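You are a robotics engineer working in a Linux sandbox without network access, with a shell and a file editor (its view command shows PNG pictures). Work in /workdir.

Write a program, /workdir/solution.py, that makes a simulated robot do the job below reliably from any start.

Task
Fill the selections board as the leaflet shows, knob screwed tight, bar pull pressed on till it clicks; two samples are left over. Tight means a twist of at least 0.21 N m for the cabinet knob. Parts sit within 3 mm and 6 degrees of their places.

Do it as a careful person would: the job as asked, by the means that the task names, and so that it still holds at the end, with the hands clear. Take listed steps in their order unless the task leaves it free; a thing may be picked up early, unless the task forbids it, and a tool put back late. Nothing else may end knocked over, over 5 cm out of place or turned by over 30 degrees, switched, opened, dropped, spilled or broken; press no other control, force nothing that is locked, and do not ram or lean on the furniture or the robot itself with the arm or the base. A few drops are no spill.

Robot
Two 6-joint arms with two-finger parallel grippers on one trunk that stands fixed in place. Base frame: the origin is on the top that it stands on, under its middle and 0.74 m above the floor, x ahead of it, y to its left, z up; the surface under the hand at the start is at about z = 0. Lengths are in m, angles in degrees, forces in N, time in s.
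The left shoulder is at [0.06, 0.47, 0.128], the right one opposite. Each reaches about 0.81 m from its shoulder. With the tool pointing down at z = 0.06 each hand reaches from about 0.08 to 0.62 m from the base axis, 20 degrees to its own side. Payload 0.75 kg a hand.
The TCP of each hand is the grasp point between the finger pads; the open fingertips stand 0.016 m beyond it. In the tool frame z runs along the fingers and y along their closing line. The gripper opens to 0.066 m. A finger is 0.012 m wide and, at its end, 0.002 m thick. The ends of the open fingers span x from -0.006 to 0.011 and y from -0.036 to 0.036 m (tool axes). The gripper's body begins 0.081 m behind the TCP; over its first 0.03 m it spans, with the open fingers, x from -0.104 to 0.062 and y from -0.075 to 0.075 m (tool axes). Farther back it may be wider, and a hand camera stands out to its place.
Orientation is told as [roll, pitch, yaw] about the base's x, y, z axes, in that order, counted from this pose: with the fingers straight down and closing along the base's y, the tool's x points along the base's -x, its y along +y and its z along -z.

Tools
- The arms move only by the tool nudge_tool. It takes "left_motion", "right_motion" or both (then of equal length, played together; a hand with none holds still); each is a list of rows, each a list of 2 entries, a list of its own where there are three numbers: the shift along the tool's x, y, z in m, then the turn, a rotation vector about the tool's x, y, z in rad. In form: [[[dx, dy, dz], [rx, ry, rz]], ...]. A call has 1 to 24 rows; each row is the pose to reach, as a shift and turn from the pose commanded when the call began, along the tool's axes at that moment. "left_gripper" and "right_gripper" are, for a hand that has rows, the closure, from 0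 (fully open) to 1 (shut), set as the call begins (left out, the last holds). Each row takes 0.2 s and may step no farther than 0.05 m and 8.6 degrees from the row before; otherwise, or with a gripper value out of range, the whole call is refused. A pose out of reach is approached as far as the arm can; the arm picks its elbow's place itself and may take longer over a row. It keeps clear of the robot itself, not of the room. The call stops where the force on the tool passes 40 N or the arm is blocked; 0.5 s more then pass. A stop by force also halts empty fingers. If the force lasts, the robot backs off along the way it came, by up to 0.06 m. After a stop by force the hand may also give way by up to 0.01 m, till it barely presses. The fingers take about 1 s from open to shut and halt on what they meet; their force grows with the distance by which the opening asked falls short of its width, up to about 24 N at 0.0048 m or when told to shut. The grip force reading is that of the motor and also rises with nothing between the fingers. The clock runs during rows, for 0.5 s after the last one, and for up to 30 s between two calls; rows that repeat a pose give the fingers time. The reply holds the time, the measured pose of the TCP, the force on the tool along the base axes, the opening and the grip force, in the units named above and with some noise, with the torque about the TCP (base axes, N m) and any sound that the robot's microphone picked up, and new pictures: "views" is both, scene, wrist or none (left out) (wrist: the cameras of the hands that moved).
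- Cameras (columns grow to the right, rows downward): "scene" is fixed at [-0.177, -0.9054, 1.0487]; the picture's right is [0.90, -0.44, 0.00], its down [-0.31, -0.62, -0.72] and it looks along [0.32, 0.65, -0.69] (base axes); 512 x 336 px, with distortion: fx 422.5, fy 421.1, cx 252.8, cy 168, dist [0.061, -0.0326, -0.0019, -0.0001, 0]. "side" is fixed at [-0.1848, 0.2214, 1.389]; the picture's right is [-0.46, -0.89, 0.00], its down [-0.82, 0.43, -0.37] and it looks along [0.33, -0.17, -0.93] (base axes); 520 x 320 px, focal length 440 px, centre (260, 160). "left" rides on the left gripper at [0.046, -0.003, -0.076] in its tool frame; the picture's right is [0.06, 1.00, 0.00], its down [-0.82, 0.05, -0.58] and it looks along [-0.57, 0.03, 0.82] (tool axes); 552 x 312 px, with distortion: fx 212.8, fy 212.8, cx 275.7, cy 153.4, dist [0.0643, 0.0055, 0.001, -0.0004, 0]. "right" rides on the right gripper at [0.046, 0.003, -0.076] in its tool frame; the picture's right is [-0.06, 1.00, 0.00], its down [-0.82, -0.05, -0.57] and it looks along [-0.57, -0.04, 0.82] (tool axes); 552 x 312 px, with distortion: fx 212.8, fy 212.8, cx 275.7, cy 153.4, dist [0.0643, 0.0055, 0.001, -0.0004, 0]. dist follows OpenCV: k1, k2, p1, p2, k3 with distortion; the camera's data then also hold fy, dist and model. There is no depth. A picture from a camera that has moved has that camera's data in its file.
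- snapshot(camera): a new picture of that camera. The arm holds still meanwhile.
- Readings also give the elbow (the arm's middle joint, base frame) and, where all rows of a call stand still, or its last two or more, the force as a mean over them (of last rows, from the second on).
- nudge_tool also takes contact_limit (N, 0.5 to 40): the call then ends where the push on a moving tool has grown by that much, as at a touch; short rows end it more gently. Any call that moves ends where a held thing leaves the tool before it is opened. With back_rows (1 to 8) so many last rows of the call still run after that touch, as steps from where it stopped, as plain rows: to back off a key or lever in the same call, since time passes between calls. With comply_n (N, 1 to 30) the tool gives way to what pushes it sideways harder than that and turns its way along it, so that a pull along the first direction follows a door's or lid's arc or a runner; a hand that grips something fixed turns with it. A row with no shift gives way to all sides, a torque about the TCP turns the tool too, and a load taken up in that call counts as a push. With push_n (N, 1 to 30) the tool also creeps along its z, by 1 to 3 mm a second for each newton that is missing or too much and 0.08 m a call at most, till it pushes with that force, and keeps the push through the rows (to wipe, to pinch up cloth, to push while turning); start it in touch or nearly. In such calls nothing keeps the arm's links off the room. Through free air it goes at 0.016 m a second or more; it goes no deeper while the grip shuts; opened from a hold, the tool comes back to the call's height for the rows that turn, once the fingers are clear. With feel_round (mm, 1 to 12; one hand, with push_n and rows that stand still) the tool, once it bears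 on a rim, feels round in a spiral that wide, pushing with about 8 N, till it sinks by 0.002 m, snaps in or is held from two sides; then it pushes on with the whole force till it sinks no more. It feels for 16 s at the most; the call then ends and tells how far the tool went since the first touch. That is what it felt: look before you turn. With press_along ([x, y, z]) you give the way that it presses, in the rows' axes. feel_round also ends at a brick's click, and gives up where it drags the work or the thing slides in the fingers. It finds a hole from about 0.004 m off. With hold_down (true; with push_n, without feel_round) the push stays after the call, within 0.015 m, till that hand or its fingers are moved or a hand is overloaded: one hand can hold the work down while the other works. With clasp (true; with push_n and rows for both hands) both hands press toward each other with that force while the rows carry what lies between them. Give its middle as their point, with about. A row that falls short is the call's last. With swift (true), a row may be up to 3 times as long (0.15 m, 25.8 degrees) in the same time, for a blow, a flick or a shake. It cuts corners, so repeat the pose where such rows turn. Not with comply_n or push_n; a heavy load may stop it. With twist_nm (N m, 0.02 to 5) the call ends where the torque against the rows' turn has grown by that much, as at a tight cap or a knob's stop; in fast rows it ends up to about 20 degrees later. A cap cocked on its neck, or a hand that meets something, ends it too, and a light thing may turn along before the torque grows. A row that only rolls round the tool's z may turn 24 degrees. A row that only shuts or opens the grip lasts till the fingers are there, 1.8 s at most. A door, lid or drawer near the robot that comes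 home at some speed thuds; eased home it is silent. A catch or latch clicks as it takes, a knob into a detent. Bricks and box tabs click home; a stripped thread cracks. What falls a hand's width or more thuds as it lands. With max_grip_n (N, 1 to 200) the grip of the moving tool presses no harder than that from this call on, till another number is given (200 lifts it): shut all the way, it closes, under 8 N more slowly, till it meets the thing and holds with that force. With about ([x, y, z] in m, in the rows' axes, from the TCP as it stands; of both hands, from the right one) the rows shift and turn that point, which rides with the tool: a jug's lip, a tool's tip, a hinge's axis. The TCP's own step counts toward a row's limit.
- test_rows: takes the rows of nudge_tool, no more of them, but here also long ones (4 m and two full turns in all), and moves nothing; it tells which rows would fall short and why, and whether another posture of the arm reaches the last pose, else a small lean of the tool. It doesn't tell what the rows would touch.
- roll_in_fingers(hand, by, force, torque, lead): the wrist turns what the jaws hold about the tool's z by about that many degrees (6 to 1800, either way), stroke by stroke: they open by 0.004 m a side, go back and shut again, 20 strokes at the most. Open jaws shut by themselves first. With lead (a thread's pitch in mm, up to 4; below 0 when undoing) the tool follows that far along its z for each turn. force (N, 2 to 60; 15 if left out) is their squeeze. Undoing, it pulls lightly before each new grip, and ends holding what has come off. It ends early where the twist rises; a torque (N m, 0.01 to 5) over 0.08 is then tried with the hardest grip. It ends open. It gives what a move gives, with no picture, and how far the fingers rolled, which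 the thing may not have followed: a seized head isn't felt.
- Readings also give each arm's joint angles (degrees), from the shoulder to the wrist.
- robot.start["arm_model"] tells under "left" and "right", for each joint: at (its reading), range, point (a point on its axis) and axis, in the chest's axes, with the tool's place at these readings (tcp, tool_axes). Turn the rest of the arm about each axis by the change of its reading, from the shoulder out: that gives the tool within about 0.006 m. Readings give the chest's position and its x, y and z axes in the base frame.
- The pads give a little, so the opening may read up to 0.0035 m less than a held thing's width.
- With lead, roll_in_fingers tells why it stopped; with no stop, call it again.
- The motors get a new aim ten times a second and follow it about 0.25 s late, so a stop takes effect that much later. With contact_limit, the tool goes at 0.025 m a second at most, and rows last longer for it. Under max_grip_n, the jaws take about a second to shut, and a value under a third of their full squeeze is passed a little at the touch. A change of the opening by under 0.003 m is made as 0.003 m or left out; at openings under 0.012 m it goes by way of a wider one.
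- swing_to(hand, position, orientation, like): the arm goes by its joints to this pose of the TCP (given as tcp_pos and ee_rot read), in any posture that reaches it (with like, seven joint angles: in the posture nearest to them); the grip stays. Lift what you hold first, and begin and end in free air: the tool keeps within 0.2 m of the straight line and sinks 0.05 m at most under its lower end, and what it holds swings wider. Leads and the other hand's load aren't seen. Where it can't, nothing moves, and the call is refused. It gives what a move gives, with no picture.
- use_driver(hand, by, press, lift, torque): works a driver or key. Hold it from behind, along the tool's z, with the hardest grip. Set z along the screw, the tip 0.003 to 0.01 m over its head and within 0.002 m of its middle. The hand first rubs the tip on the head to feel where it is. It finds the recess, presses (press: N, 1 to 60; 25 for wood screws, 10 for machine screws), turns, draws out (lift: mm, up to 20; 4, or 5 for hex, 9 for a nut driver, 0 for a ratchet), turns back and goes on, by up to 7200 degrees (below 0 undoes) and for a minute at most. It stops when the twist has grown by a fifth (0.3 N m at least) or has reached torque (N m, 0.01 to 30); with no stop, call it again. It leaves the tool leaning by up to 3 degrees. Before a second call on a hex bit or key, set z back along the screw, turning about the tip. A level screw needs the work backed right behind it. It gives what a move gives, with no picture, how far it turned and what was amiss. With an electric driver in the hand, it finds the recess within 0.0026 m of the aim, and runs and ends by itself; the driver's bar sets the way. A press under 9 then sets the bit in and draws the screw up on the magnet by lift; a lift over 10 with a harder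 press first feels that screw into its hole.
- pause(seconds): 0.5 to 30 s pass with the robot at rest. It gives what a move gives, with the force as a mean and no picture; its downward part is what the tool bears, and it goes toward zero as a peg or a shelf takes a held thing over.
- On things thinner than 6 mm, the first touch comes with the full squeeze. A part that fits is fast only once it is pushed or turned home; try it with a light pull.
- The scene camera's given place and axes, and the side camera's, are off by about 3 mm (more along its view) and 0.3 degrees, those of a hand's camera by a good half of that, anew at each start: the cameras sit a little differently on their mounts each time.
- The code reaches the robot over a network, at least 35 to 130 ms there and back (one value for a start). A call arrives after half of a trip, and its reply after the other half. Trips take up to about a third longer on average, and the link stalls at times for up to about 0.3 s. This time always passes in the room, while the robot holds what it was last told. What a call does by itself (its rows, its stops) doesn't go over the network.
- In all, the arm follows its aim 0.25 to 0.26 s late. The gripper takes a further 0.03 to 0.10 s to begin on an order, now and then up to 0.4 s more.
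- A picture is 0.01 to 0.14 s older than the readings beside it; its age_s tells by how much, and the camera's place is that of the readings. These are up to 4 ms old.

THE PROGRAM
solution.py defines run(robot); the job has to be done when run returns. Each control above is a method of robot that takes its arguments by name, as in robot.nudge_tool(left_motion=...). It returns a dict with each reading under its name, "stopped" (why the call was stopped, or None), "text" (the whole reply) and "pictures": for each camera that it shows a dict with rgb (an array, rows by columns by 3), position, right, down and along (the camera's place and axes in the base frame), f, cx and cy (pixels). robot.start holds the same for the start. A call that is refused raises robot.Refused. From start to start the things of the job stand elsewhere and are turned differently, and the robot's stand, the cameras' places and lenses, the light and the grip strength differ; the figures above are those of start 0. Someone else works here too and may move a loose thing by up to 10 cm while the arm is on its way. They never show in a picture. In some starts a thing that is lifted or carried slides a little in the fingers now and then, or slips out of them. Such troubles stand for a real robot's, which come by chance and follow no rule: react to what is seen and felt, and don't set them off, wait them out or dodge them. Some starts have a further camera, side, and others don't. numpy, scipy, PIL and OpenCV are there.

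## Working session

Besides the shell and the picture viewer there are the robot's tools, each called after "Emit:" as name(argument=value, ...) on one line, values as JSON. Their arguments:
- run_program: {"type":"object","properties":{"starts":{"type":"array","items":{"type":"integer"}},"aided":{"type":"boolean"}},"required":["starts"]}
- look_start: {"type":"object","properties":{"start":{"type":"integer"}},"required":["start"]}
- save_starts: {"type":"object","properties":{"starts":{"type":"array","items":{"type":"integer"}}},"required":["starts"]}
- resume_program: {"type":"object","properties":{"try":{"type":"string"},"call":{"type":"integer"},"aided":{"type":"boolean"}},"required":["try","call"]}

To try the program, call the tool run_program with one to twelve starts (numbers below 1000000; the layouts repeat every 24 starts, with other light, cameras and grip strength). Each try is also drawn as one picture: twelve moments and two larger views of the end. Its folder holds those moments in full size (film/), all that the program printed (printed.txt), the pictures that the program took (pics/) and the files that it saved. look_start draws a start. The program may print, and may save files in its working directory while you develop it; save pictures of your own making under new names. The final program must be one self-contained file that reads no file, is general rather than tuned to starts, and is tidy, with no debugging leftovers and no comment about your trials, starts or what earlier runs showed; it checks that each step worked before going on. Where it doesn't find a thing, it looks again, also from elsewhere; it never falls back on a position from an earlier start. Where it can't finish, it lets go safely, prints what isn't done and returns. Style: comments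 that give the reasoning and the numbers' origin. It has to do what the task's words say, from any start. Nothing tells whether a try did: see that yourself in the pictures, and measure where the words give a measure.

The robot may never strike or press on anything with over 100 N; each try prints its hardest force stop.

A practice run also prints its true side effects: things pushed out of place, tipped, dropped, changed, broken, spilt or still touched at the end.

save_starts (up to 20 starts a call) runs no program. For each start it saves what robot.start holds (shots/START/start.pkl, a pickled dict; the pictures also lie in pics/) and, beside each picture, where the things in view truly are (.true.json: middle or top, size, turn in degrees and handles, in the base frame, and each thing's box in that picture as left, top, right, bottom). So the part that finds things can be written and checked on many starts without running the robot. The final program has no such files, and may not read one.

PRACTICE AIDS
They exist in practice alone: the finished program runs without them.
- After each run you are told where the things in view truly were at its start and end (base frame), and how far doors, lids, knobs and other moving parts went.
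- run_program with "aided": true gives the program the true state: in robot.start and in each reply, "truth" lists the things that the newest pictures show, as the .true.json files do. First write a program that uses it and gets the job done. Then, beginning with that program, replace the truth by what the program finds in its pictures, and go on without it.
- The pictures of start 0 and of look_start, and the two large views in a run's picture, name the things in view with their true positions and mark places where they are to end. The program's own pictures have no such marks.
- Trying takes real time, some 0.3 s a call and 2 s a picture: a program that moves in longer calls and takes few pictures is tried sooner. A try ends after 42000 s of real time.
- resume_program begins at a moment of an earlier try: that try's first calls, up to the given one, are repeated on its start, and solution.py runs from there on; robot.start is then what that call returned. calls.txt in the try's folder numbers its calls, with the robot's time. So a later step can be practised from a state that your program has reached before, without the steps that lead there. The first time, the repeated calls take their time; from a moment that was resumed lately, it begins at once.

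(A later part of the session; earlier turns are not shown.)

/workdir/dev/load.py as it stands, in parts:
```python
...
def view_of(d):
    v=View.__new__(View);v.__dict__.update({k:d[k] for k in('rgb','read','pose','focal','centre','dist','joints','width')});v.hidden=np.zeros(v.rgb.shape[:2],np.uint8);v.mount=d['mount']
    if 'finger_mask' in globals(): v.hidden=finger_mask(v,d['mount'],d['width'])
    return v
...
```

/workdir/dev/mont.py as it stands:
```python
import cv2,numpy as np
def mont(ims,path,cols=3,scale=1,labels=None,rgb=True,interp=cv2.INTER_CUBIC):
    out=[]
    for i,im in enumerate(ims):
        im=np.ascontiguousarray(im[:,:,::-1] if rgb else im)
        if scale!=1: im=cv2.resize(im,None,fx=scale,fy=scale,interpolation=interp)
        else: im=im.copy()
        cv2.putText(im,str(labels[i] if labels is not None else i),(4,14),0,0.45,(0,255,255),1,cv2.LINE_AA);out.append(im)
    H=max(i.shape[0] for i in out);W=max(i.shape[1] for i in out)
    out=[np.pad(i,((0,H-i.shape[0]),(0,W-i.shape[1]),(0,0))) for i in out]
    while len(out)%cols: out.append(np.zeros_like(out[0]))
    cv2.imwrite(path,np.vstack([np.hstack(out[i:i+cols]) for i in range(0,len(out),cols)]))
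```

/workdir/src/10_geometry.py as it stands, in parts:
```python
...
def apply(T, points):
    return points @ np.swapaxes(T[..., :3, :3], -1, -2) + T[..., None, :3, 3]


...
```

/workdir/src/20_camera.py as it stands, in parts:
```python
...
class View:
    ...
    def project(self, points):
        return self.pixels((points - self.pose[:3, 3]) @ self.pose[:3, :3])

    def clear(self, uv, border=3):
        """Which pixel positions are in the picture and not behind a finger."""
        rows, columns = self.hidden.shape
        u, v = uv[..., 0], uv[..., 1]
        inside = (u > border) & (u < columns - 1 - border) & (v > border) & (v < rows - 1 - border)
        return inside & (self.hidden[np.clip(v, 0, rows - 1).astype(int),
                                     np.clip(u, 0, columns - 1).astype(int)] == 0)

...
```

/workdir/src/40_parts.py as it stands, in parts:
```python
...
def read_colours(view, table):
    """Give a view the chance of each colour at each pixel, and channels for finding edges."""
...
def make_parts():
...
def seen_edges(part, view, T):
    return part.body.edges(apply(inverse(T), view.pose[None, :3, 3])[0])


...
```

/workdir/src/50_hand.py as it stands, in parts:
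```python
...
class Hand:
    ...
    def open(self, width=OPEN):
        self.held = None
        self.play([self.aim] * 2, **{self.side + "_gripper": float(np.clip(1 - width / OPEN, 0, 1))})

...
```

```bash
cd /workdir && cut -c1-200 runs/020_start0/log.txt | grep -v "  board\|  held\| hover" | head -150
```

```text
18 calibrated left [0.6  0.36 0.31 0.5  0.42 0.33 0.42 0.73] [-305.6     9.9     2.95]
35 calibrated right [0.38 0.23 0.58 0.57 0.23 0.45 0.45 0.28] [-307.16   10.52    0.84]
95 survey [206.9  -2.9   2.4] oak:[162. 400.  -3.]1.8 walnut:[ 25. 222.  -2.]1.9 ash:[ 55. 310.   0.]1.5 marble:[-63. 347.   0.]1.8 granite:[-84. 259.  -1.]1.5 teal:[  -4. -300.   -3.]1.8 orange:[-112
100 plan oak left 0.9 lean 0 0 open [64. 64.] True [11. 22. 99. -3. 58. 13. 50. 25. 90. -2. 64. 48.]
105 loose oak [-0.7 -0.6  0.8 -0.   0.  -0.3] 1.96
109 loose oak [ 0.2  0.2 -0.  -0.   0.  -0. ] 1.95
109 take oak left [-0.1  0.5 -0.1 -0.1  0.   0.3] 4
125 pushed oak -3.9 [-0.8  1.8 14. ] 
128 seated oak [ 1.  -0.4  2.2  0.3  2.1 -0. ] 0.98 0.74 T[ 38. 135.  25.] y90.0 t3
130 plan walnut left 1.7 lean 0 0 open [64. 64.] True [ 43.  15. 110.  -2.  54.  40.  55.  35.  73.  -2.  72.  53.]
135 loose walnut [-1.2  0.2  0.2  0.   0.   0. ] 1.87
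138 loose walnut [ 0.2  0.   0.2  0.   0.  -0. ] 1.85
138 take walnut left [ 0.  -0.2 -0.6  0.1  0.1  0.1] 3
154 pushed walnut -6.7 [ 1.6 -3.1 10.9] 
157 seated walnut [ 1.3 -0.  -0.4 -0.2 -0.7 -0.1] 0.98 0.65 T[40. 68. 22.] y-90.0 t0
159 plan marble left 1.1 lean -10 -10 open [63. 63.] True [ 29.  -4. 137.   6.  54.  35.  54.  44.  58.   4.  70. 141.]
164 loose marble [-0.5 -0.1 -1.2  0.  -0.  -0.5] 1.84
167 loose marble [ 0.1 -0.1 -0.1 -0.   0.   0. ] 1.71
167 take marble left [0.1 0.6 0.5 0.  0.1 0.1] 3
181 pushed marble -2.6 [ 0.5  0.4 12.8] 
191 pushed marble -7.3 [ 1.7 -0.4  6.9] 
194 seated marble [ 0.2  0.2 -1.3  0.2  0.3 -0.1] 0.92 0.71 T[72.  0. 22.] y180.0 t0
197 refused granite 0 0 2
199 plan granite left 1.4 lean 0 0 open [63. 63.] True [ 53.  -1. 132.  -2.  48.  45.  62.  44.  56.  -2.  79.  60.]
205 loose granite [-0.3  0.1 -0.9 -0.  -0.  -0.1] 1.75
208 loose granite [0.3 0.  0.2 0.  0.  0.1] 1.78
208 take granite left [-0.1 -0.6 -0.4 -0.   0.  -0.3] 3
224 pushed granite -7.5 [  5.6 -11.2   9.8] 
227 seated granite [-0.3  0.6 -2.1  0.2  3.4  0.1] 0.91 0.61 T[ 7.  1. 22.] y90.0 t0
233 refused teal 1 10 2
235 plan teal right 2.1 lean -20 -20 open [60. 60.] True [ 20.   9. 123.  19.  60.  44.  70.  45.  57.   8.  58. 157.]
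240 loose teal [-1.9  1.   0.7  0.   0.  -0.2] 1.93
243 loose teal [ 0.2 -0.1  0.3  0.   0.   0. ] 1.94
243 take teal right [-0.4  1.1 -0.8  0.1  0.  -0.2] 3
260 pushed teal -6.4 [1.5 2.9 4.3] 
263 seated teal [-0.2  0.4 -3.4 -0.9 -0.3 -0.2] 0.93 0.82 T[-68. 136.  21.] y150.0 t0
267 refused orange 1 8 2
269 plan orange right 1.4 lean -10 -10 open [60. 60.] True [ 16. -18. 152.  -2.  55.  -6.  66.  45.  55.  10.  78.  94.]
275 loose orange [-0.   0.7 -1.7 -0.  -0.   1.5] 1.79
278 loose orange [-0.1 -0.1  0.5 -0.  -0.  -0.9] 1.73
278 take orange right [-0.2 -0.1  0.1 -0.2  0.2  1. ] 3
295 pushed orange -5.8 [1.5 2.1 9. ] 
298 seated orange [-0.1  0.3 -1.8 -0.4  0.3 -0. ] 1.0 0.74 T[-68.  69.  21.] y-90.0 t0
300 plan green right 0.7 lean 0 0 open [56. 56.] True [ 11.  -6. 138.  -1.  46.  -4.  68.  30.  81.   0.  68. -82.]
306 loose green [-0.1  0.1 -2.  -0.  -0.   0. ] 1.93
308 loose green [ 0.2 -0.2 -0.1 -0.  -0.  -0. ] 1.91
308 take green right [-0.9 -0.3 -0.2 -0.1  0.3 -0.2] 2
325 pushed green -7.1 [-0.4  0.1  8.6] 
328 seated green [-0.1  0.3 -1.1  0.4  0.8  0. ] 1.0 0.99 T[-68. -12.  21.] y117.0 t0
332 refused blue 1 7 21
334 plan blue right 0.8 lean 0 0 open [56. 56.] True [ 74.  14. 111.   0.  54.  59.  65.  21.  97.   0.  61. -70.]
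340 loose blue [-0.2 -0.6 -0.8  0.  -0.   0. ] 1.93
342 loose blue [-0.   0.2  0.2  0.  -0.   0. ] 1.8
342 take blue right [-0.   0.2  0.4 -0.1 -0.  -0.1] 2
359 pushed blue -7.5 [1.4 1.3 8.4] 
362 seated blue [ 0.2  0.  -1.2  0.6 -0.1 -0. ] 0.9 0.99 T[-68. -72.  21.] y-172.0 t0
364 plan yellow right 0.9 lean 0 0 open [56. 56.] True [ 78. -16. 149.   0.  46.   3.  60.  12. 111.   0.  56. 105.]
369 loose yellow [ 0.8  0.1 -0.   0.  -0.   0. ] 1.79
372 loose yellow [-0.  -0.2  0.3  0.  -0.  -0. ] 1.59
372 take yellow right [ 0.3 -0.1  0.2  0.   0.1 -0.1] 3
385 pushed yellow -4.0 [-0.8 -4.1 17.9] 
388 seated yellow [-0.3 -0.3 -1.5 -0.1 -1.3 -0. ] 1.0 0.87 T[ -69. -132.   21.] y51.0 t0
390 plan backplate right 0.8 lean 0 0 open [52. 52.] True [ 20.  24.  97.   0.  58.  35.  51.  27.  85.   0.  67. -39.]
395 loose backplate [-0.1  0.4 -0.  -0.  -0.  -0. ] 1.31
398 loose backplate [ 0.   0.  -0.1  0.  -0.  -0. ] 1.29
398 take backplate right [ 0.1  0.2 -0.1  0.1  0.1 -0.1] 3
415 pushed backplate -9.1 [1.2 1.7 4.7] 
419 seated backplate [-0.3 -0.6  0.2  0.9 -0.1 -0. ] 1.0 0.92 T[ 40. -96.  30.] y-151.0 t0
421 plan knob right 0.7 lean 0 0 open [50. 50.] True [ 53.   2. 127.   0.  49. -37.  51.  25.  85.   0.  69. -99.]
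426 loose knob [-0.3 -0.1 -0.8 -0.   0.  -0. ] 1.64
429 loose knob [ 0.   0.3 -1.3 -0.   0.  -0. ] 1.36
431 loose knob [ 0.   0.1 -0.1 -0.   0.  -0. ] 1.23
431 take knob right [ 0.  -0.2  0.3  0.   0.1  0. ] 4
445 pushed knob -4.2 [4.2 4.9 9.4] 
448 seated knob [ 0.2  0.5  6.7  1.4 -0.2  0. ] 1.0 0.74 T[ 40. -95.  55.] y88.0 t0
452 TROUBLE the right arm finds no clear way T[ 40. -95.  55.] y88.0 t0
513 survey [206.5  -1.2   2.5] ash:[ 54. 310.   1.]1.5 pink:[ -83. -300.   -3.]1.8 pull:[  59. -407.    6.]1.8
525  stroke False 0.07795966304749684 0.0298 [-0.2  0.2 -0.7] T[ 40. -95.  54.] y-159.0 t0
531  stroke False 0.10695353575828324 0.0293 [-0.3 -1.1 -2.4] T[ 40. -95.  53.] y-98.0 t0
537  stroke False -0.004013842129453322 0.0293 [-0.5 -1.1 -3.2] T[ 40. -95.  53.] y-37.0 t0
543  stroke False 0.03382258234571671 0.0293 [-0.4 -1.3 -4.2] T[ 40. -95.  52.] y26.0 t0
549  stroke False 0.01620387773020002 0.0293 [-0.8 -1.5 -4.8] T[ 40. -95.  51.] y86.0 t0
555  stroke False 0.03600078366512037 0.0293 [-1.5 -2.  -5.8] T[ 39. -95.  50.] y148.0 t0
561  stroke False 0.19237608460153427 0.0295 [-2.8  1.5 -5.8] T[ 37. -97.  50.] y-62.0 t0
566 !! nudge_tool ['stopped in row 3 (right hand): the torque grew by the amount asked; the commanded pose is now the measured one']
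566  stroke True -0.18611520654720937 0.0295 [-1.4 -2.3 -6.5] T[ 37. -97.  50.] y-62.0 t0
573  twists [0.21 0.29 0.39]
580 seated knob [ 0.1 -0.   0.  -0.4 -0.8  0. ] 1.0 0.81 T[ 37. -97.  50.] y-62.0 t0
582 plan pull right 5.6 lean -36 54 open [31. 31.] False [  10.   30.   95.    6.   90.    8.  -19.   31.  104.   52.   75. -138.]
588 loose pull [-0.1 -0.2 -0.5 -0.  -0.  -0. ] 1.64
592 loose pull [-0.  -0.1 -0.1 -0.  -0.   0.3] 1.5
592 take pull right [-0.9  0.8 -0.1  0.3  0.1 -0.1] 4
601 put pull [ 0.  -0.   0.2  0.3  0.1 -0.3]
605 plan pull right 0.9 lean 0 0 open [31. 31.] True [   6.   19.  100.   -1.   59.    6.   46.   19.   94.    0.   66. -134.]
611 loose pull [ 1.9 -1.1 -1.8  0.  -0.  -2.4] 1.71
613 loose pull [-0.   0.  -1.4  0.  -0.  -0. ] 1.7
615 loose pull [-0.5 -1.3 -0.6  0.  -0.   0.1] 0.32
615 TROUBLE the pull is not where it was T[ 183. -429.    7.] y88.0 t90
679 survey [206.6  -3.1   2.5] ash:[ 55. 310.   0.]1.4 pink:[ -83. -299.   -1.]1.8 pull:[ 185. -412.    3.]1.7
682 refused pull 0 28 0
685 refused pull 0 29 0
688 refused pull 0 18 0
691 refused pull 0 19 0
694 refused pull 0 20 0
697 refused pull 0 21 0
700 refused pull 0 22 0
702 plan pull right 16.1 lean -20 -20 open [31. 31.] False [   3.   13.  117.   -5.   28. -170.   10.   36.   78.   -7.   84.  -18.]
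707 loose pull [-1.1  0.3  2.2  0.   0.   0.2] 1.76
709 loose pull [ 0.1 -0.   0.2  0.   0.  -0. ] 1.74
709 take pull right [ 0.1 -0.  -0.9  0.3 -0.  -0.1] 2
718 put pull [ 0.3 -0.3 -1.6 -0.   0.1  0.2]
722 plan pull right 5.5 lean -36 54 open [31. 31.] False [  22.   27.  100.  -45.   56.  -71.   -9.   31.  104.   58.   69. -134.]
727 loose pull [ 1.  -0.7 -1.3 -0.   0.   0.4] 1.82
730 loose pull [-0.9 -0.1  0.  -0.   0.   0.2] 1.79
730 take pull right [-0.2  0.9 -0.5  0.2 -0.2 -0.3] 3
739 put pull [ 0.6 -0.   0.2  0.3  0.1 -0.2]
743 plan pull right 0.9 lean 0 0 open [31. 31.] True [  17.   14.  108.    0.   57.   17.   46.   19.   94.    0.   66. -134.]
749 loose pull [ 0.2 -0.3 -1.7  0.  -0.   1.5] 1.79
753 loose pull [ 0.3  0.1 -0.2  0.  -0.   0.2] 1.82
753 take pull right [-0.2  0.3 -0.1  0.   0.1 -0.3] 4
770 pushed pull -2.7 [ 0.7 -0.7 16.9] 
778 pushed pull -9.0 [1.1 1.9 4.4] 
781 seated pull [-0.8 -0.3 -1.2 -0.9  0.9 -0.5] 0.87 0.86 T[  37. -148.   48.] y-91.0 t0
791  press [-0.7  0.2  1.4 -0.  -0.1 -0. ] [2.1 1.4 5.3] 
792  press [-0.4  0.6  1.3  0.1 -0.2 -0. ] [ 4.   3.2 11.3] 
793  press [-0.3  1.5  1.4  0.4 -0.4 -0. ] [ 1.7  2.3 14.7] 
794  press [-0.2  1.5  1.4  0.6 -0.3 -0. ] [ 2.4  2.6 18. ] 
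795  press [-0.3  1.9  1.4  0.8 -0.4 -0. ] [ 0.4  0.6 21.2] 
796 !! nudge_tool ['heard: snap']
796  press [-1.2  0.7  0.2  0.7 -0.2 -0.1] [-4.  -4.1 23.8] heard: snap
799 seated pull [-0.   0.7 -1.7  0.9 -0.7 -0.4] 0.87 0.95 T[  36. -148.   47.] y-91.0 t0
```

View /workdir/runs/020_start0/film.png

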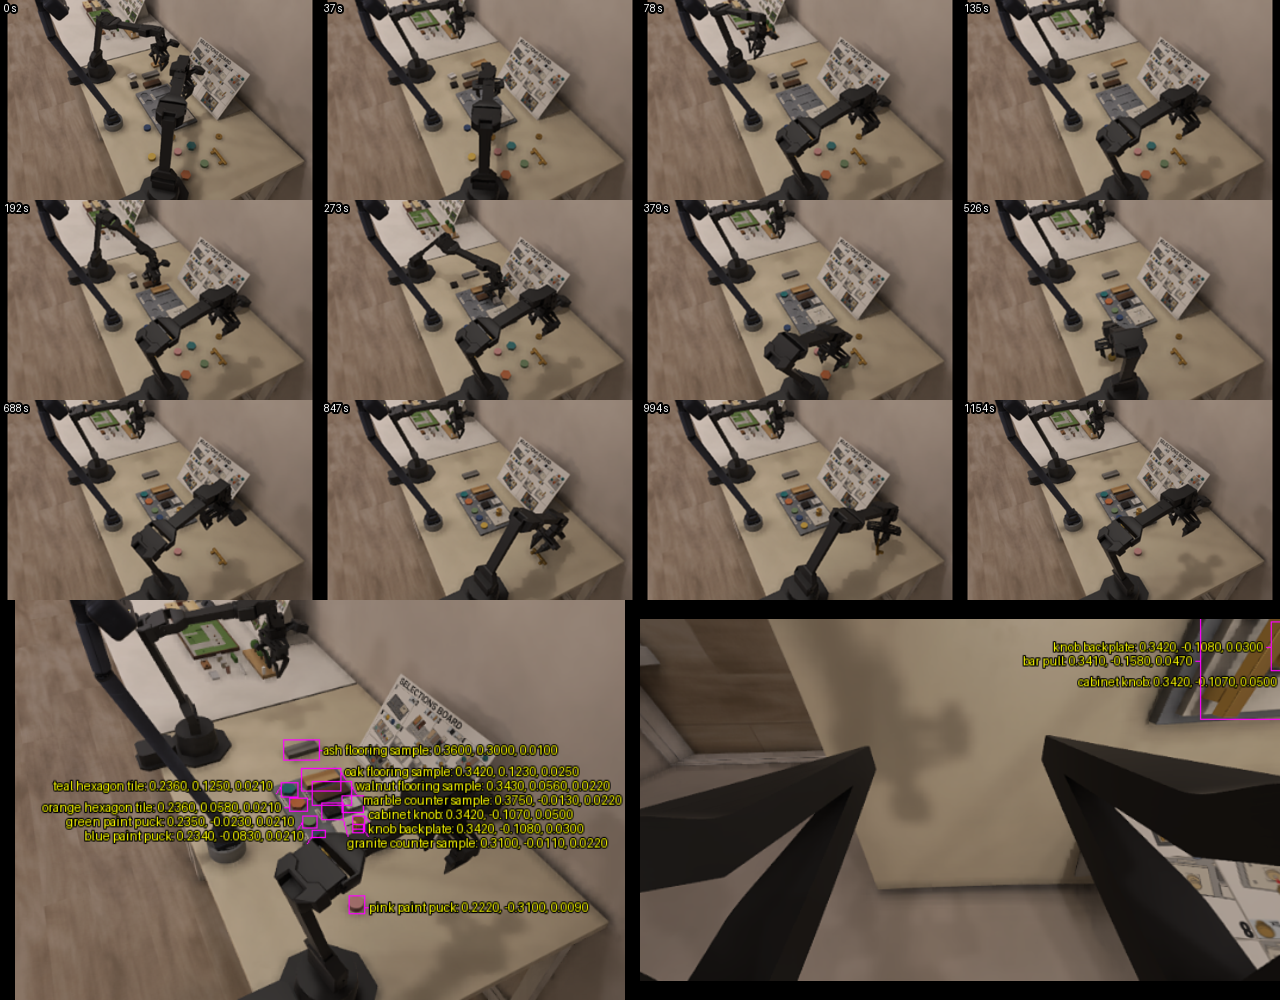

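```bash
cd /workdir && cut -c1-160 runs/020_start0/log.txt | awk '$1>=110 && $1<=128 || $1>=245 && $1<=263'; grep -n "test_rows" runs/020_start*/moves.txt | cut -c1-330 | head -14; awk '$1>=596 && $1<=618' runs/020_start0/moves.txt | cut -c1-160; cat > dev/show.py <<'EOF'
exec(open('/workdir/dev/load.py').read())
from PIL import Image
PARTS=make_parts()
def load(run):
    D=pickle.load(open(f'/workdir/runs/{run}/data.pkl','rb'))
    files=sorted(f for f in glob.glob(f'/workdir/runs/{run}/pics/*.png') if not f.split('/')[-1].startswith('000'))
    files.sort(key=lambda f:int(f.split('/')[-1].split('_')[0]))
    assert len(files)==len(D),(len(files),len(D))
    for d,f in zip(D,files): d['file']=f
    return {d['n']:d for d in D}
def view(d):
    d['rgb']=np.array(Image.open(d['file']).convert('RGB'));v=view_of(d);v.tool=d['tool']
    if d['table'] is not None: read_colours(v,d['table'])
    return v
def overlay(d,scale=2,board=False):
    v=view(d);im=cv2.resize(np.clip(v.rgb*1.3,0,255).astype(np.uint8),None,fx=scale,fy=scale,interpolation=cv2.INTER_CUBIC)
    for name,T in d.get('fits',[]):
        e=seen_edges(PARTS[name],v,T);uv=v.project(apply(T,e.points))
        for p,l,k in zip((uv+0.5)*scale-0.5,e.labels,v.clear(uv)):
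            if k: cv2.circle(im,tuple(int(x) for x in np.round(p*16)),14,(255,0,0) if l else (0,255,0),-1,cv2.LINE_AA,4)
    return im
if __name__=='__main__':
    D=load(sys.argv[1]);ns=[int(a) for a in sys.argv[2:]]
    ns=[min(D,key=lambda k:abs(k-n)) for n in ns]
    mont([overlay(D[n],2 if len(ns)<=4 else 1) for n in ns],'/workdir/tmp/a.png',2 if len(ns)<=4 else 3,labels=ns)
EOF
python3 dev/show.py 020_start0 123 128 613 615
```

```text
112   held [-0.6  0.3 -0.8  0.1 -0.4  0.2] 0.99 0.99
115   held [-0.6  0.3 -0.8  0.1 -0.4  0.2] 1.0 1.0
115   board 4 [-0.7 -0.1  0.  -0.  -0.  -0. ] 0.9
117   held [-0.3  0.3 -0.9  0.1 -0.5  0.2] 1.0 1.0
117   board 1 [-0.7  0.1  0.1 -0.1  0.   0. ] 0.77
117  hover [ 2.2 -2.3  4.3 -0.6 -0.6  0.1]
119   held [-0.1  0.3 -1.   0.1 -0.7  0.2] 1.0 1.0
119   board 1 [-0.8 -0.1 -0.1 -0.1  0.   0. ] 0.71
119  hover [-0.6  0.6 -0.4  0.3 -0.3 -0.3]
121   held [-0.1  0.3 -1.   0.1 -0.7  0.2] 1.0 1.0
121   board 1 [-0.5  0.2 -0.1 -0.1  0.   0. ] 0.8
121  hover [ 0.5  0.4 -0.5  0.1 -0.1  0.1]
123   held [-0.   0.3 -1.   0.1 -0.8  0.2] 1.0 1.0
123   board 1 [-0.6  0.2 -0.1 -0.1  0.1  0. ] 0.82
123  hover [ 0.2  0.  -0.7  0.   0.1 -0.1]
125 pushed oak -3.9 [-0.8  1.8 14. ] 
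128   board 4 [-0.6  0.1 -0.1 -0.   0.  -0. ] 0.91
128 seated oak [ 1.  -0.4  2.2  0.3  2.1 -0. ] 0.98 0.74 T[ 38. 135.  25.] y90.0 t3
246   held [-0.1 -0.1 -0.4 -0.   0.5  0.1] 1.0 1.0
250   held [-0.4 -0.2  0.2 -0.   0.6  0.1] 1.0 1.0
250   board 4 [-0.4  0.7  0.6 -0.  -0.   0.1] 1.0
252   held [-0.4 -0.2  0.3 -0.1  0.6  0.2] 1.0 1.0
252   board 1 [-0.4  0.6  0.6 -0.  -0.1  0.1] 0.96
252  hover [ 2.5  0.1  2.5 -0.1 -0.5 -0.1]
254   held [-0.3 -0.2  0.3 -0.   0.7  0.2] 1.0 1.0
254   board 1 [-0.3  0.7  0.5 -0.  -0.1  0. ] 0.99
254  hover [-1.3 -0.5 -2.7 -0.   0.1  0.2]
256   held [-0.4 -0.3  0.2 -0.1  0.5  0.2] 1.0 1.0
256   board 1 [-0.2  0.7  0.5 -0.  -0.1  0.1] 0.94
256  hover [ 0.8  1.4  1.5 -0.1 -0.1 -0.3]
258   held [-0.3 -0.3  0.2 -0.1  0.7  0.2] 1.0 1.0
258   board 1 [-0.3  0.6  0.4 -0.  -0.1  0.1] 1.0
258  hover [ 0.4 -1.  -4.7 -0.1  0.1 -0. ]
260 pushed teal -6.4 [1.5 2.9 4.3] 
263   board 4 [-0.1  0.7  0.5 -0.  -0.   0.1] 0.99
263 seated teal [-0.2  0.4 -3.4 -0.9 -0.3 -0.2] 0.93 0.82 T[-68. 136.  21.] y150.0 t0
runs/020_start0/moves.txt:99:195 test_rows ['left hand would fall short: row 20, 21, 22, 23, 24 (row 20: joint 6 at its end (1 is at the shoulder); short by 0.006 m and 143.0 degrees; another posture of the arm reaches the last pose)']
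runs/020_start0/moves.txt:100:196 test_rows ['left hand would fall short: row 21, 22, 23, 24 (row 21: joint 6 at its end (1 is at the shoulder); short by 0.006 m and 143.0 degrees; another posture of the arm reaches the last pose)']
runs/020_start0/moves.txt:101:197 test_rows ['left hand would fall short: row 19, 20, 21, 22, 23, 24 (row 19: joint 6 at its end (1 is at the shoulder); short by 0.013 m and 144.0 degrees; another posture of the arm reaches the last pose)']
runs/020_start0/moves.txt:120:231 test_rows ['right hand would fall short: row 19, 20, 21, 22, 23, 24 (row 19: the arm is stretched; short by 0.039 m and 243.0 degrees; another posture of the arm reaches the last pose)']
runs/020_start0/moves.txt:121:232 test_rows ['right hand would fall short: row 19, 20, 21, 22, 23, 24 (row 19: the arm is stretched; short by 0.043 m and 278.0 degrees; another posture of the arm reaches the last pose)']
runs/020_start0/moves.txt:122:233 test_rows ['right hand would fall short: row 18, 19, 20, 21, 22, 23, 24 (row 18: joint 6 at its end (1 is at the shoulder); short by 0.011 m and 65.0 degrees; another posture of the arm reaches the last pose)']
runs/020_start0/moves.txt:140:265 test_rows ['right hand would fall short: row 14, 15, 16, 17, 18, 19, 20, 21, 22, 23, 24 (row 14: joint 6 at its end (1 is at the shoulder); short by 0.001 m and 159.0 degrees; another posture of the arm reaches the last pose)']
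runs/020_start0/moves.txt:141:266 test_rows ['right hand would fall short: row 14, 15, 16, 17, 18, 19, 20, 21, 22, 23, 24 (row 14: joint 6 at its end (1 is at the shoulder); short by 0.001 m and 160.0 degrees; another posture of the arm reaches the last pose)']
runs/020_start0/moves.txt:142:267 test_rows ['right hand would fall short: row 15, 16, 17, 18, 19, 20, 21, 22, 23, 24 (row 15: joint 6 at its end (1 is at the shoulder); short by 0.001 m and 145.0 degrees; another posture of the arm reaches the last pose)']
runs/020_start0/moves.txt:178:330 test_rows ['right hand would fall short: row 20, 21, 22, 23, 24 (row 20: joint 6 at its end (1 is at the shoulder); short by 0.002 m and 84.0 degrees; another posture of the arm reaches the last pose)']
runs/020_start0/moves.txt:179:331 test_rows ['right hand would fall short: row 19, 20, 21, 22, 23, 24 (row 19: joint 6 at its end (1 is at the shoulder); short by 0.002 m and 84.0 degrees; another posture of the arm reaches the last pose)']
runs/020_start0/moves.txt:180:332 test_rows ['right hand would fall short: row 20, 21, 22, 23, 24 (row 20: joint 6 at its end (1 is at the shoulder); short by 0.004 m and 75.0 degrees; another posture of the arm reaches the last pose)']
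runs/020_start0/moves.txt:249:450 test_rows ['right hand would fall short: row 17, 18, 19, 20, 21, 22, 23, 24 (row 17: joint 6 at its end (1 is at the shoulder); short by 0.001 m and 151.0 degrees; another posture of the arm reaches the last pose)']
runs/020_start0/moves.txt:250:451 test_rows ['right hand would fall short: row 17, 18, 19, 20, 21, 22, 23, 24 (row 17: joint 6 at its end (1 is at the shoulder); short by 0.001 m and 151.0 degrees; another posture of the arm reaches the last pose)']
596 864.3 nudge r 20 {} [0.4393, -0.4266, 0.0875] [12.2, -4.1, -3.8] 0.0127 []
597 866.0 nudge r 6 {} [0.4518, -0.4387, 0.0555] [2.0, -0.4, 3.7] 0.0127 []
598 869.0 nudge r 12 {} [0.4521, -0.4408, 0.023] [2.0, -1.6, 3.5] 0.0127 []
599 872.0 nudge r 12 {} [0.4534, -0.4399, 0.0291] [2.4, -2.0, 3.0] 0.0127 []
600 875.0 nudge r 12 {} [0.4521, -0.4396, 0.0269] [-2.5, -0.7, 2.6] 0.0127 []
601 877.9 nudge r 12 {} [0.4538, -0.4397, 0.0183] [-6.5, -0.9, 9.7] 0.0127 []
602 880.1 nudge r 2 {'right_gripper': 0.53} [0.4539, -0.4398, 0.0184] [-0.6, -0.1, 0.6] 0.0307 []
603 881.7 nudge r 5 {} [0.4509, -0.4718, 0.0313] [-0.4, 0.5, -6.5] 0.0307 []
606 883.4 nudge r 2 {'right_gripper': 0.53} [0.4512, -0.472, 0.0326] [1.7, -0.1, -6.8] 0.0307 []
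608 888.0 nudge r 20 {} [0.4536, -0.4358, 0.1123] [-0.1, -0.8, -4.9] 0.0307 []
609 890.6 nudge r 10 {} [0.4726, -0.427, 0.0775] [1.8, -0.5, 4.5] 0.0307 []
610 893.5 nudge r 12 {} [0.4718, -0.428, 0.0516] [2.1, 0.3, 4.0] 0.0307 []
612 896.7 nudge r 12 {} [0.4741, -0.4275, 0.0373] [2.1, 0.4, 4.9] 0.0307 []
614 899.9 nudge r 12 {} [0.474, -0.4273, 0.0349] [2.9, 0.8, 3.6] 0.0307 []
616 901.6 nudge r 2 {'right_gripper': 0.353} [0.4737, -0.4274, 0.0346] [0.4, 0.5, -0.6] 0.0427 []
617 902.4 swing r 0 {'hand': 'right', 'position': [0.47527629836793756, -0.42638325157216067, 0.057368736886184254], 'orientation': [0.11768000634192895, 0.0953
618 903.4 nudge r 2 {} [0.469, -0.4277, 0.0552] [-0.1, -0.2, -7.6] 0.0427 []
```

View /workdir/tmp/a.png

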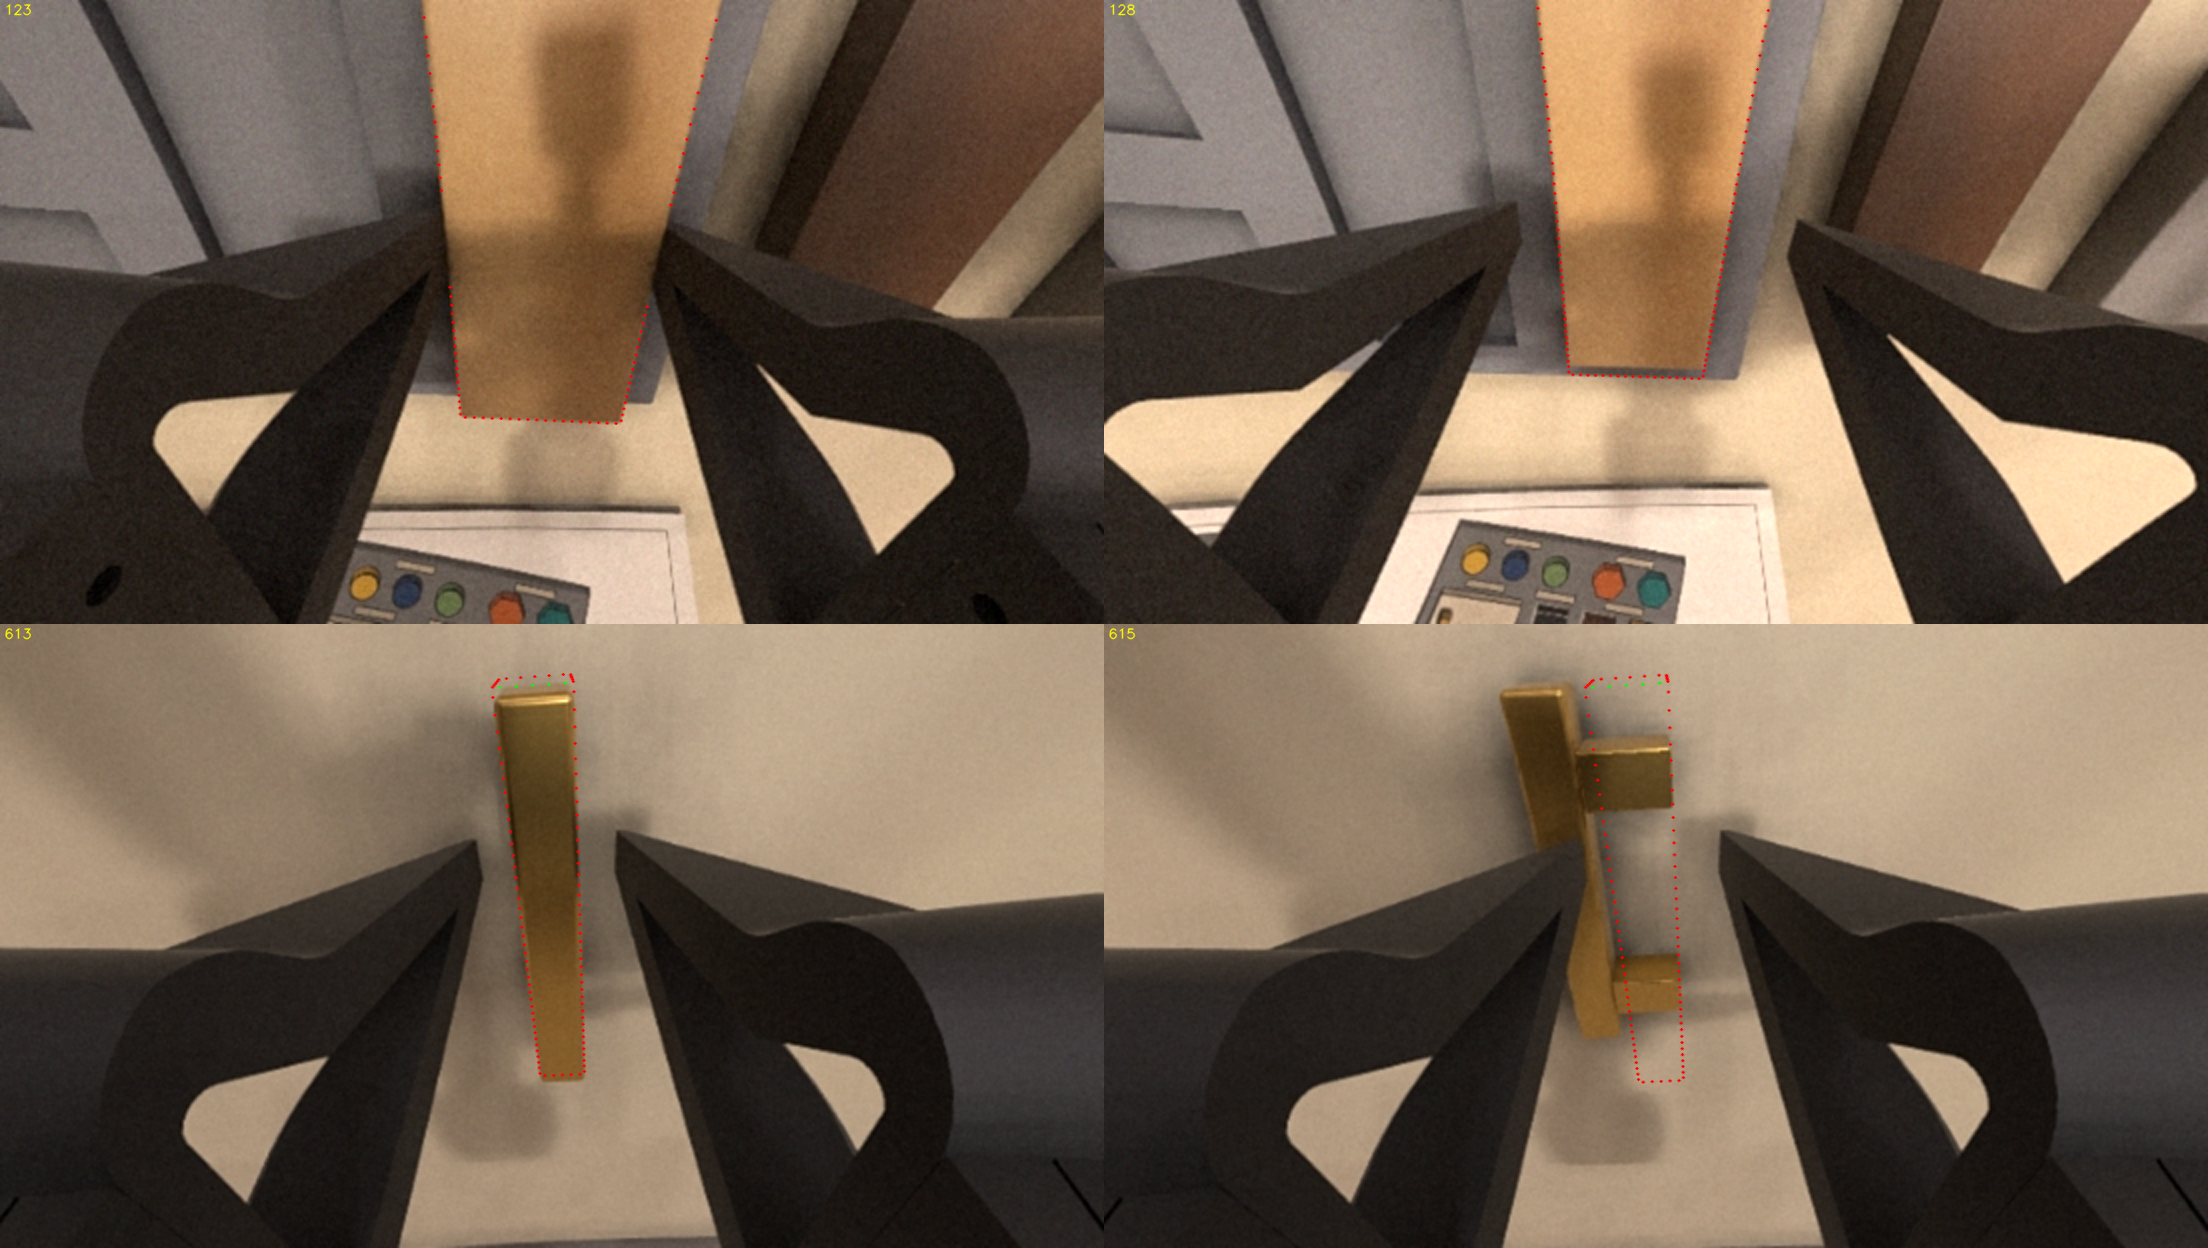

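```bash
cd /workdir && cut -c1-250 runs/020_start2/log.txt | grep -v "  board\|  held\| hover" | head -70; awk '$1>=325 && $1<=365' runs/020_start2/moves.txt | cut -c1-330 | head -30
```

```text
18 calibrated left [0.86 0.26 0.46 0.42 0.62 0.5  0.64 0.56] [-295.8   -39.65    1.96]
35 calibrated right [0.62 0.49 0.79 0.47 0.32 0.64 0.88 0.44] [-321.36  -38.13    3.44]
95 survey [162.9  20.6   6.6] oak:[213. 420.   3.]1.7 walnut:[ 40. 243.   1.]1.8 ash:[ 56. 309.   1.]1.6 marble:[-75. 406.   1.]1.7 granite:[-86. 284.  -1.]1.8 teal:[-196. -236.   -3.]1.4 orange:[  13. -251.   -3.]1.6 green:[-175. -338.   -2.]1.9 blu
100 plan oak left 0.9 lean 0 0 open [64. 64.] True [  1.  25.  92.  -1.  58.   5.  46.  17. 103.  -1.  55.  49.]
105 loose oak [ 1.8  0.8 -4.2 -0.   0.  -0.4] 1.94
108 loose oak [ 0.2  7.4 -0.3 -0.   0.  -1.2] 1.91
112 loose oak [-0.   4.   0.2 -0.   0.  -1.4] 1.95
116 loose oak [-0.   7.  -0.1 -0.   0.  -1.5] 1.95
116 take oak left [-0.1  7.4  0.  -0.  -0.1  1.7] 9
116 TROUBLE the fingers do not get down round the oak T[213. 441.  10.] y-93.0 t0
180 survey [162.5  20.4   6.7] oak:[215. 440.  -2.]1.9 walnut:[ 41. 243.  -2.]1.9 ash:[ 56. 310.   0.]1.6 marble:[-75. 406.   1.]1.8 granite:[-86. 284.  -1.]1.7 teal:[-197. -236.   -3.]1.4 orange:[  12. -251.   -3.]1.6 green:[-175. -339.   -2.]1.9 bl
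185 plan oak left 0.9 lean 0 0 open [64. 64.] True [ -2.  26.  91.  -1.  57.  -2.  46.  17. 103.  -1.  55.  49.]
190 loose oak [-0.8 -0.8  0.1  0.  -0.   0.1] 1.93
194 loose oak [ 0.9  9.8  0.  -0.   0.  -0.8] 1.82
198 loose oak [-0.2  1.1  0.  -0.   0.   0.4] 1.91
198 take oak left [-0.1  0.6  0.3 -0.1 -0.  -0.3] 7
211 pushed oak -6.3 [-2.9  2.8 11.1] 
214 seated oak [-0.3  0.2 -0.5  0.1 -0.3  0.3] 1.0 0.94 T[ 40. 135.  22.] y-90.0 t0
217 refused walnut 0 0 1
219 plan walnut left 2.6 lean 0 0 open [58. 64.] True [ 33.   8. 121.  -1.  46.  33.  52.  26.  90.  -1.  60.  55.]
224 loose walnut [-1.9 -0.2  1.1  0.   0.  -0.4] 1.84
228 loose walnut [ 0.2 -0.   0.   0.   0.   0. ] 1.82
230 loose walnut [0.  0.1 0.2 0.  0.  0. ] 1.79
230 take walnut left [-0.3  0.3 -1.   0.1 -0.   0. ] 5
246 pushed walnut -6.9 [ 0.8 -1.4  8.9] 
249 seated walnut [ 1.2  0.2 -0.3  0.6 -0.6  0.4] 0.98 0.67 T[40. 68. 22.] y-90.0 t0
251 plan marble left 1.2 lean -10 -10 open [63. 63.] True [ 16. -16. 149.  -7.  50. -24.  51.  33.  78.   6.  57. 141.]
256 loose marble [-0.5  0.8 -1.   0.   0.   0.2] 1.48
259 loose marble [-0.3  0.   0.   0.   0.   0.2] 1.58
259 take marble left [ 0.7 -0.6 -0.1  0.2 -0.1  0.1] 3
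276 pushed marble -2.0 [ 2.  -0.6 15.4] 
286 pushed marble -1.8 [ 2.5 -2.8 14.8] 
296 pushed marble -2.7 [ 0.4  0.8 13.5] 
306 pushed marble -6.9 [ 0.6 -2.4  8.3] 
309 seated marble [ 0.5  0.1 -0.7  0.5  0.  -0.5] 0.98 0.59 T[72.  0. 22.] y90.0 t0
312 refused granite 0 0 2
314 plan granite left 1.4 lean 0 0 open [63. 63.] True [ 43. -13. 147.  -1.  41.  90.  60.  33.  77.  -1.  65.  63.]
319 loose granite [-0.3  0.6  0.1  0.  -0.  -0.5] 1.8
322 loose granite [-0.  -0.3  0.2  0.  -0.   0.1] 1.73
322 take granite left [ 0.2  0.1 -0.4 -0.2  0.1 -0.2] 3
338 pushed granite -7.4 [ 4.3 -7.3 10. ] 
341 seated granite [-0.2 -0.1 -2.3 -0.3  3.5 -0.1] 0.83 0.57 T[ 7.  0. 22.] y-180.0 t0
343 plan teal left 3.3 lean -30 -30 open [60. 60.] True [ 83.  51.  53.  13.  44. 154.  78.  13. 117. -33.  60. -51.]
348 loose teal [ 0.2  0.1 -0.3  0.   0.   0.1] 1.64
352 loose teal [ 5.2 -6.   0.5  0.   0.  35.7] 1.21
353 !! nudge_tool ['left hand out of reach, approached as far as the arm can: row 4 (row 4: joint 6 at its end (1 is at the shoulder); short by 0.001 m and 3.0 degrees)']
353 TROUBLE the left arm could not follow a path T[-190. -242.    9.] y117.0 t0
356 TROUBLE the left arm finds no clear way T[-190. -242.    9.] y117.0 t0
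359 TROUBLE the left arm finds no clear way T[-190. -242.    9.] y117.0 t0
362 TROUBLE the left arm finds no clear way T[-190. -242.    9.] y117.0 t0
365 TROUBLE the left arm finds no clear way T[-190. -242.    9.] y117.0 t0
327 483.2 nudge l 18 {} [0.3134, 0.0332, 0.0649] [1.3, -0.7, 3.9] 0.0442 []
329 486.5 nudge l 12 {} [0.3113, 0.0336, 0.0458] [0.8, -0.5, 7.7] 0.0442 []
331 489.9 nudge l 12 {} [0.3104, 0.0313, 0.0489] [1.4, -2.2, 2.5] 0.0442 []
333 493.2 nudge l 12 {} [0.3102, 0.0302, 0.0491] [1.2, -0.9, 3.0] 0.0442 []
335 496.4 nudge l 12 {} [0.3106, 0.0322, 0.0495] [1.2, -0.9, 3.2] 0.0442 []
337 499.8 nudge l 12 {} [0.3104, 0.032, 0.046] [1.8, -2.4, 4.3] 0.0442 []
338 501.4 nudge l 5 {} [0.3111, 0.0313, 0.0403] [4.3, -7.3, 10.0] 0.0442 []
339 502.6 nudge l 2 {'left_gripper': 0.045} [0.3102, 0.0315, 0.0386] [1.8, -1.4, 4.0] 0.0633 []
340 504.2 nudge l 5 {} [0.3068, 0.0363, 0.0649] [-0.3, -1.4, -7.0] 0.0633 []
344 506.2 nudge l 2 {'left_gripper': 0.091} [0.3064, 0.0358, 0.0655] [3.9, -5.9, -4.4] 0.0603 []
346 510.6 nudge l 18 {} [0.1044, -0.1914, 0.0574] [0.9, -2.2, 4.6] 0.0603 []
347 513.6 nudge l 12 {} [0.106, -0.1929, 0.029] [-0.5, -2.7, 4.0] 0.0603 []
349 516.9 nudge l 12 {} [0.1076, -0.1921, 0.0207] [1.4, -5.3, 4.2] 0.0603 []
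350 519.9 nudge l 12 {} [0.1072, -0.1933, 0.0234] [1.3, -3.9, 4.3] 0.0603 []
351 523.0 nudge l 12 {} [0.107, -0.1936, 0.0214] [0.9, -4.8, 3.3] 0.0603 []
353 524.6 nudge l 17 {} [0.1142, -0.1923, 0.026] [2.6, -24.9, -3.1] 0.0603 ['left hand out of reach, approached as far as the arm can: row 4 (row 4: joint 6 at its end (1 is at the shoulder); short by 0.001 m and 3.0 degrees)']
354 525.9 nudge l 2 {'left_gripper': 0.0} [0.1145, -0.1918, 0.0267] [1.1, -9.4, -4.2] 0.066 []
355 526.8 swing l 0 {'hand': 'left', 'position': [0.11419999999999994, -0.19229999999999997, 0.04600000000000014], 'orientation': [-0.1000000000000065, 31.500000000000025, 91.5], 'like': [84.76551127500474, 49.4653519113786, 0.0, 52.36586225547805, 2.5410592024535332, 46.74559025382101, 175.07293976423455]} [0.114, -0.1884, 0.02
356 527.6 nudge l 1 {} [0.114, -0.1884, 0.03] [-0.4, 2.8, 0.1] 0.066 []
357 528.7 nudge l 2 {'left_gripper': 0.0} [0.114, -0.1884, 0.03] [-0.5, 2.0, 0.1] 0.066 []
358 529.5 swing l 0 {'hand': 'left', 'position': [0.11419999999999994, -0.19229999999999997, 0.0660000000000003], 'orientation': [-0.09999999999999377, 31.5, 91.5], 'like': [84.76551127500474, 48.42126156139326, 0.0, 50.46508389845838, 2.4269837893964983, 49.68769448034843, 175.24408646492745]} [0.1137, -0.1863, 0.0357] [-0.5, 0
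359 530.4 nudge l 1 {} [0.1134, -0.1864, 0.0361] [0.3, 0.1, -5.2] 0.066 []
360 531.5 nudge l 2 {'left_gripper': 0.0} [0.1136, -0.1865, 0.0367] [0.1, 0.4, -5.6] 0.066 []
361 532.3 swing l 0 {'hand': 'left', 'position': [0.1141999999999998, -0.19230000000000003, 0.08599999999999978], 'orientation': [-0.09999999999998742, 31.499999999999975, 91.50000000000001], 'like': [84.76551127500476, 47.64841413634459, 0.0, 48.06903062237653, 2.321670966917264, 52.85387737977476, 175.412350155312]} [0.1134, -
362 533.2 nudge l 1 {} [0.1135, -0.1869, 0.0524] [0.3, -2.6, -7.6] 0.066 []
363 534.2 nudge l 2 {'left_gripper': 0.0} [0.1132, -0.187, 0.0531] [0.5, -3.6, -7.3] 0.066 []
364 535.1 swing l 0 {'hand': 'left', 'position': [0.1141999999999998, -0.19230000000000003, 0.10599999999999977], 'orientation': [-0.09999999999999377, 31.49999999999995, 91.49999999999999], 'like': [84.76551127500476, 47.19668528101744, 0.0, 45.08508118075601, 2.2246915599932238, 56.28685488631368, 175.57956663911347]} [0.1133,
365 536.0 nudge l 1 {} [0.1133, -0.1879, 0.0734] [0.0, -2.7, -5.6] 0.066 []
```

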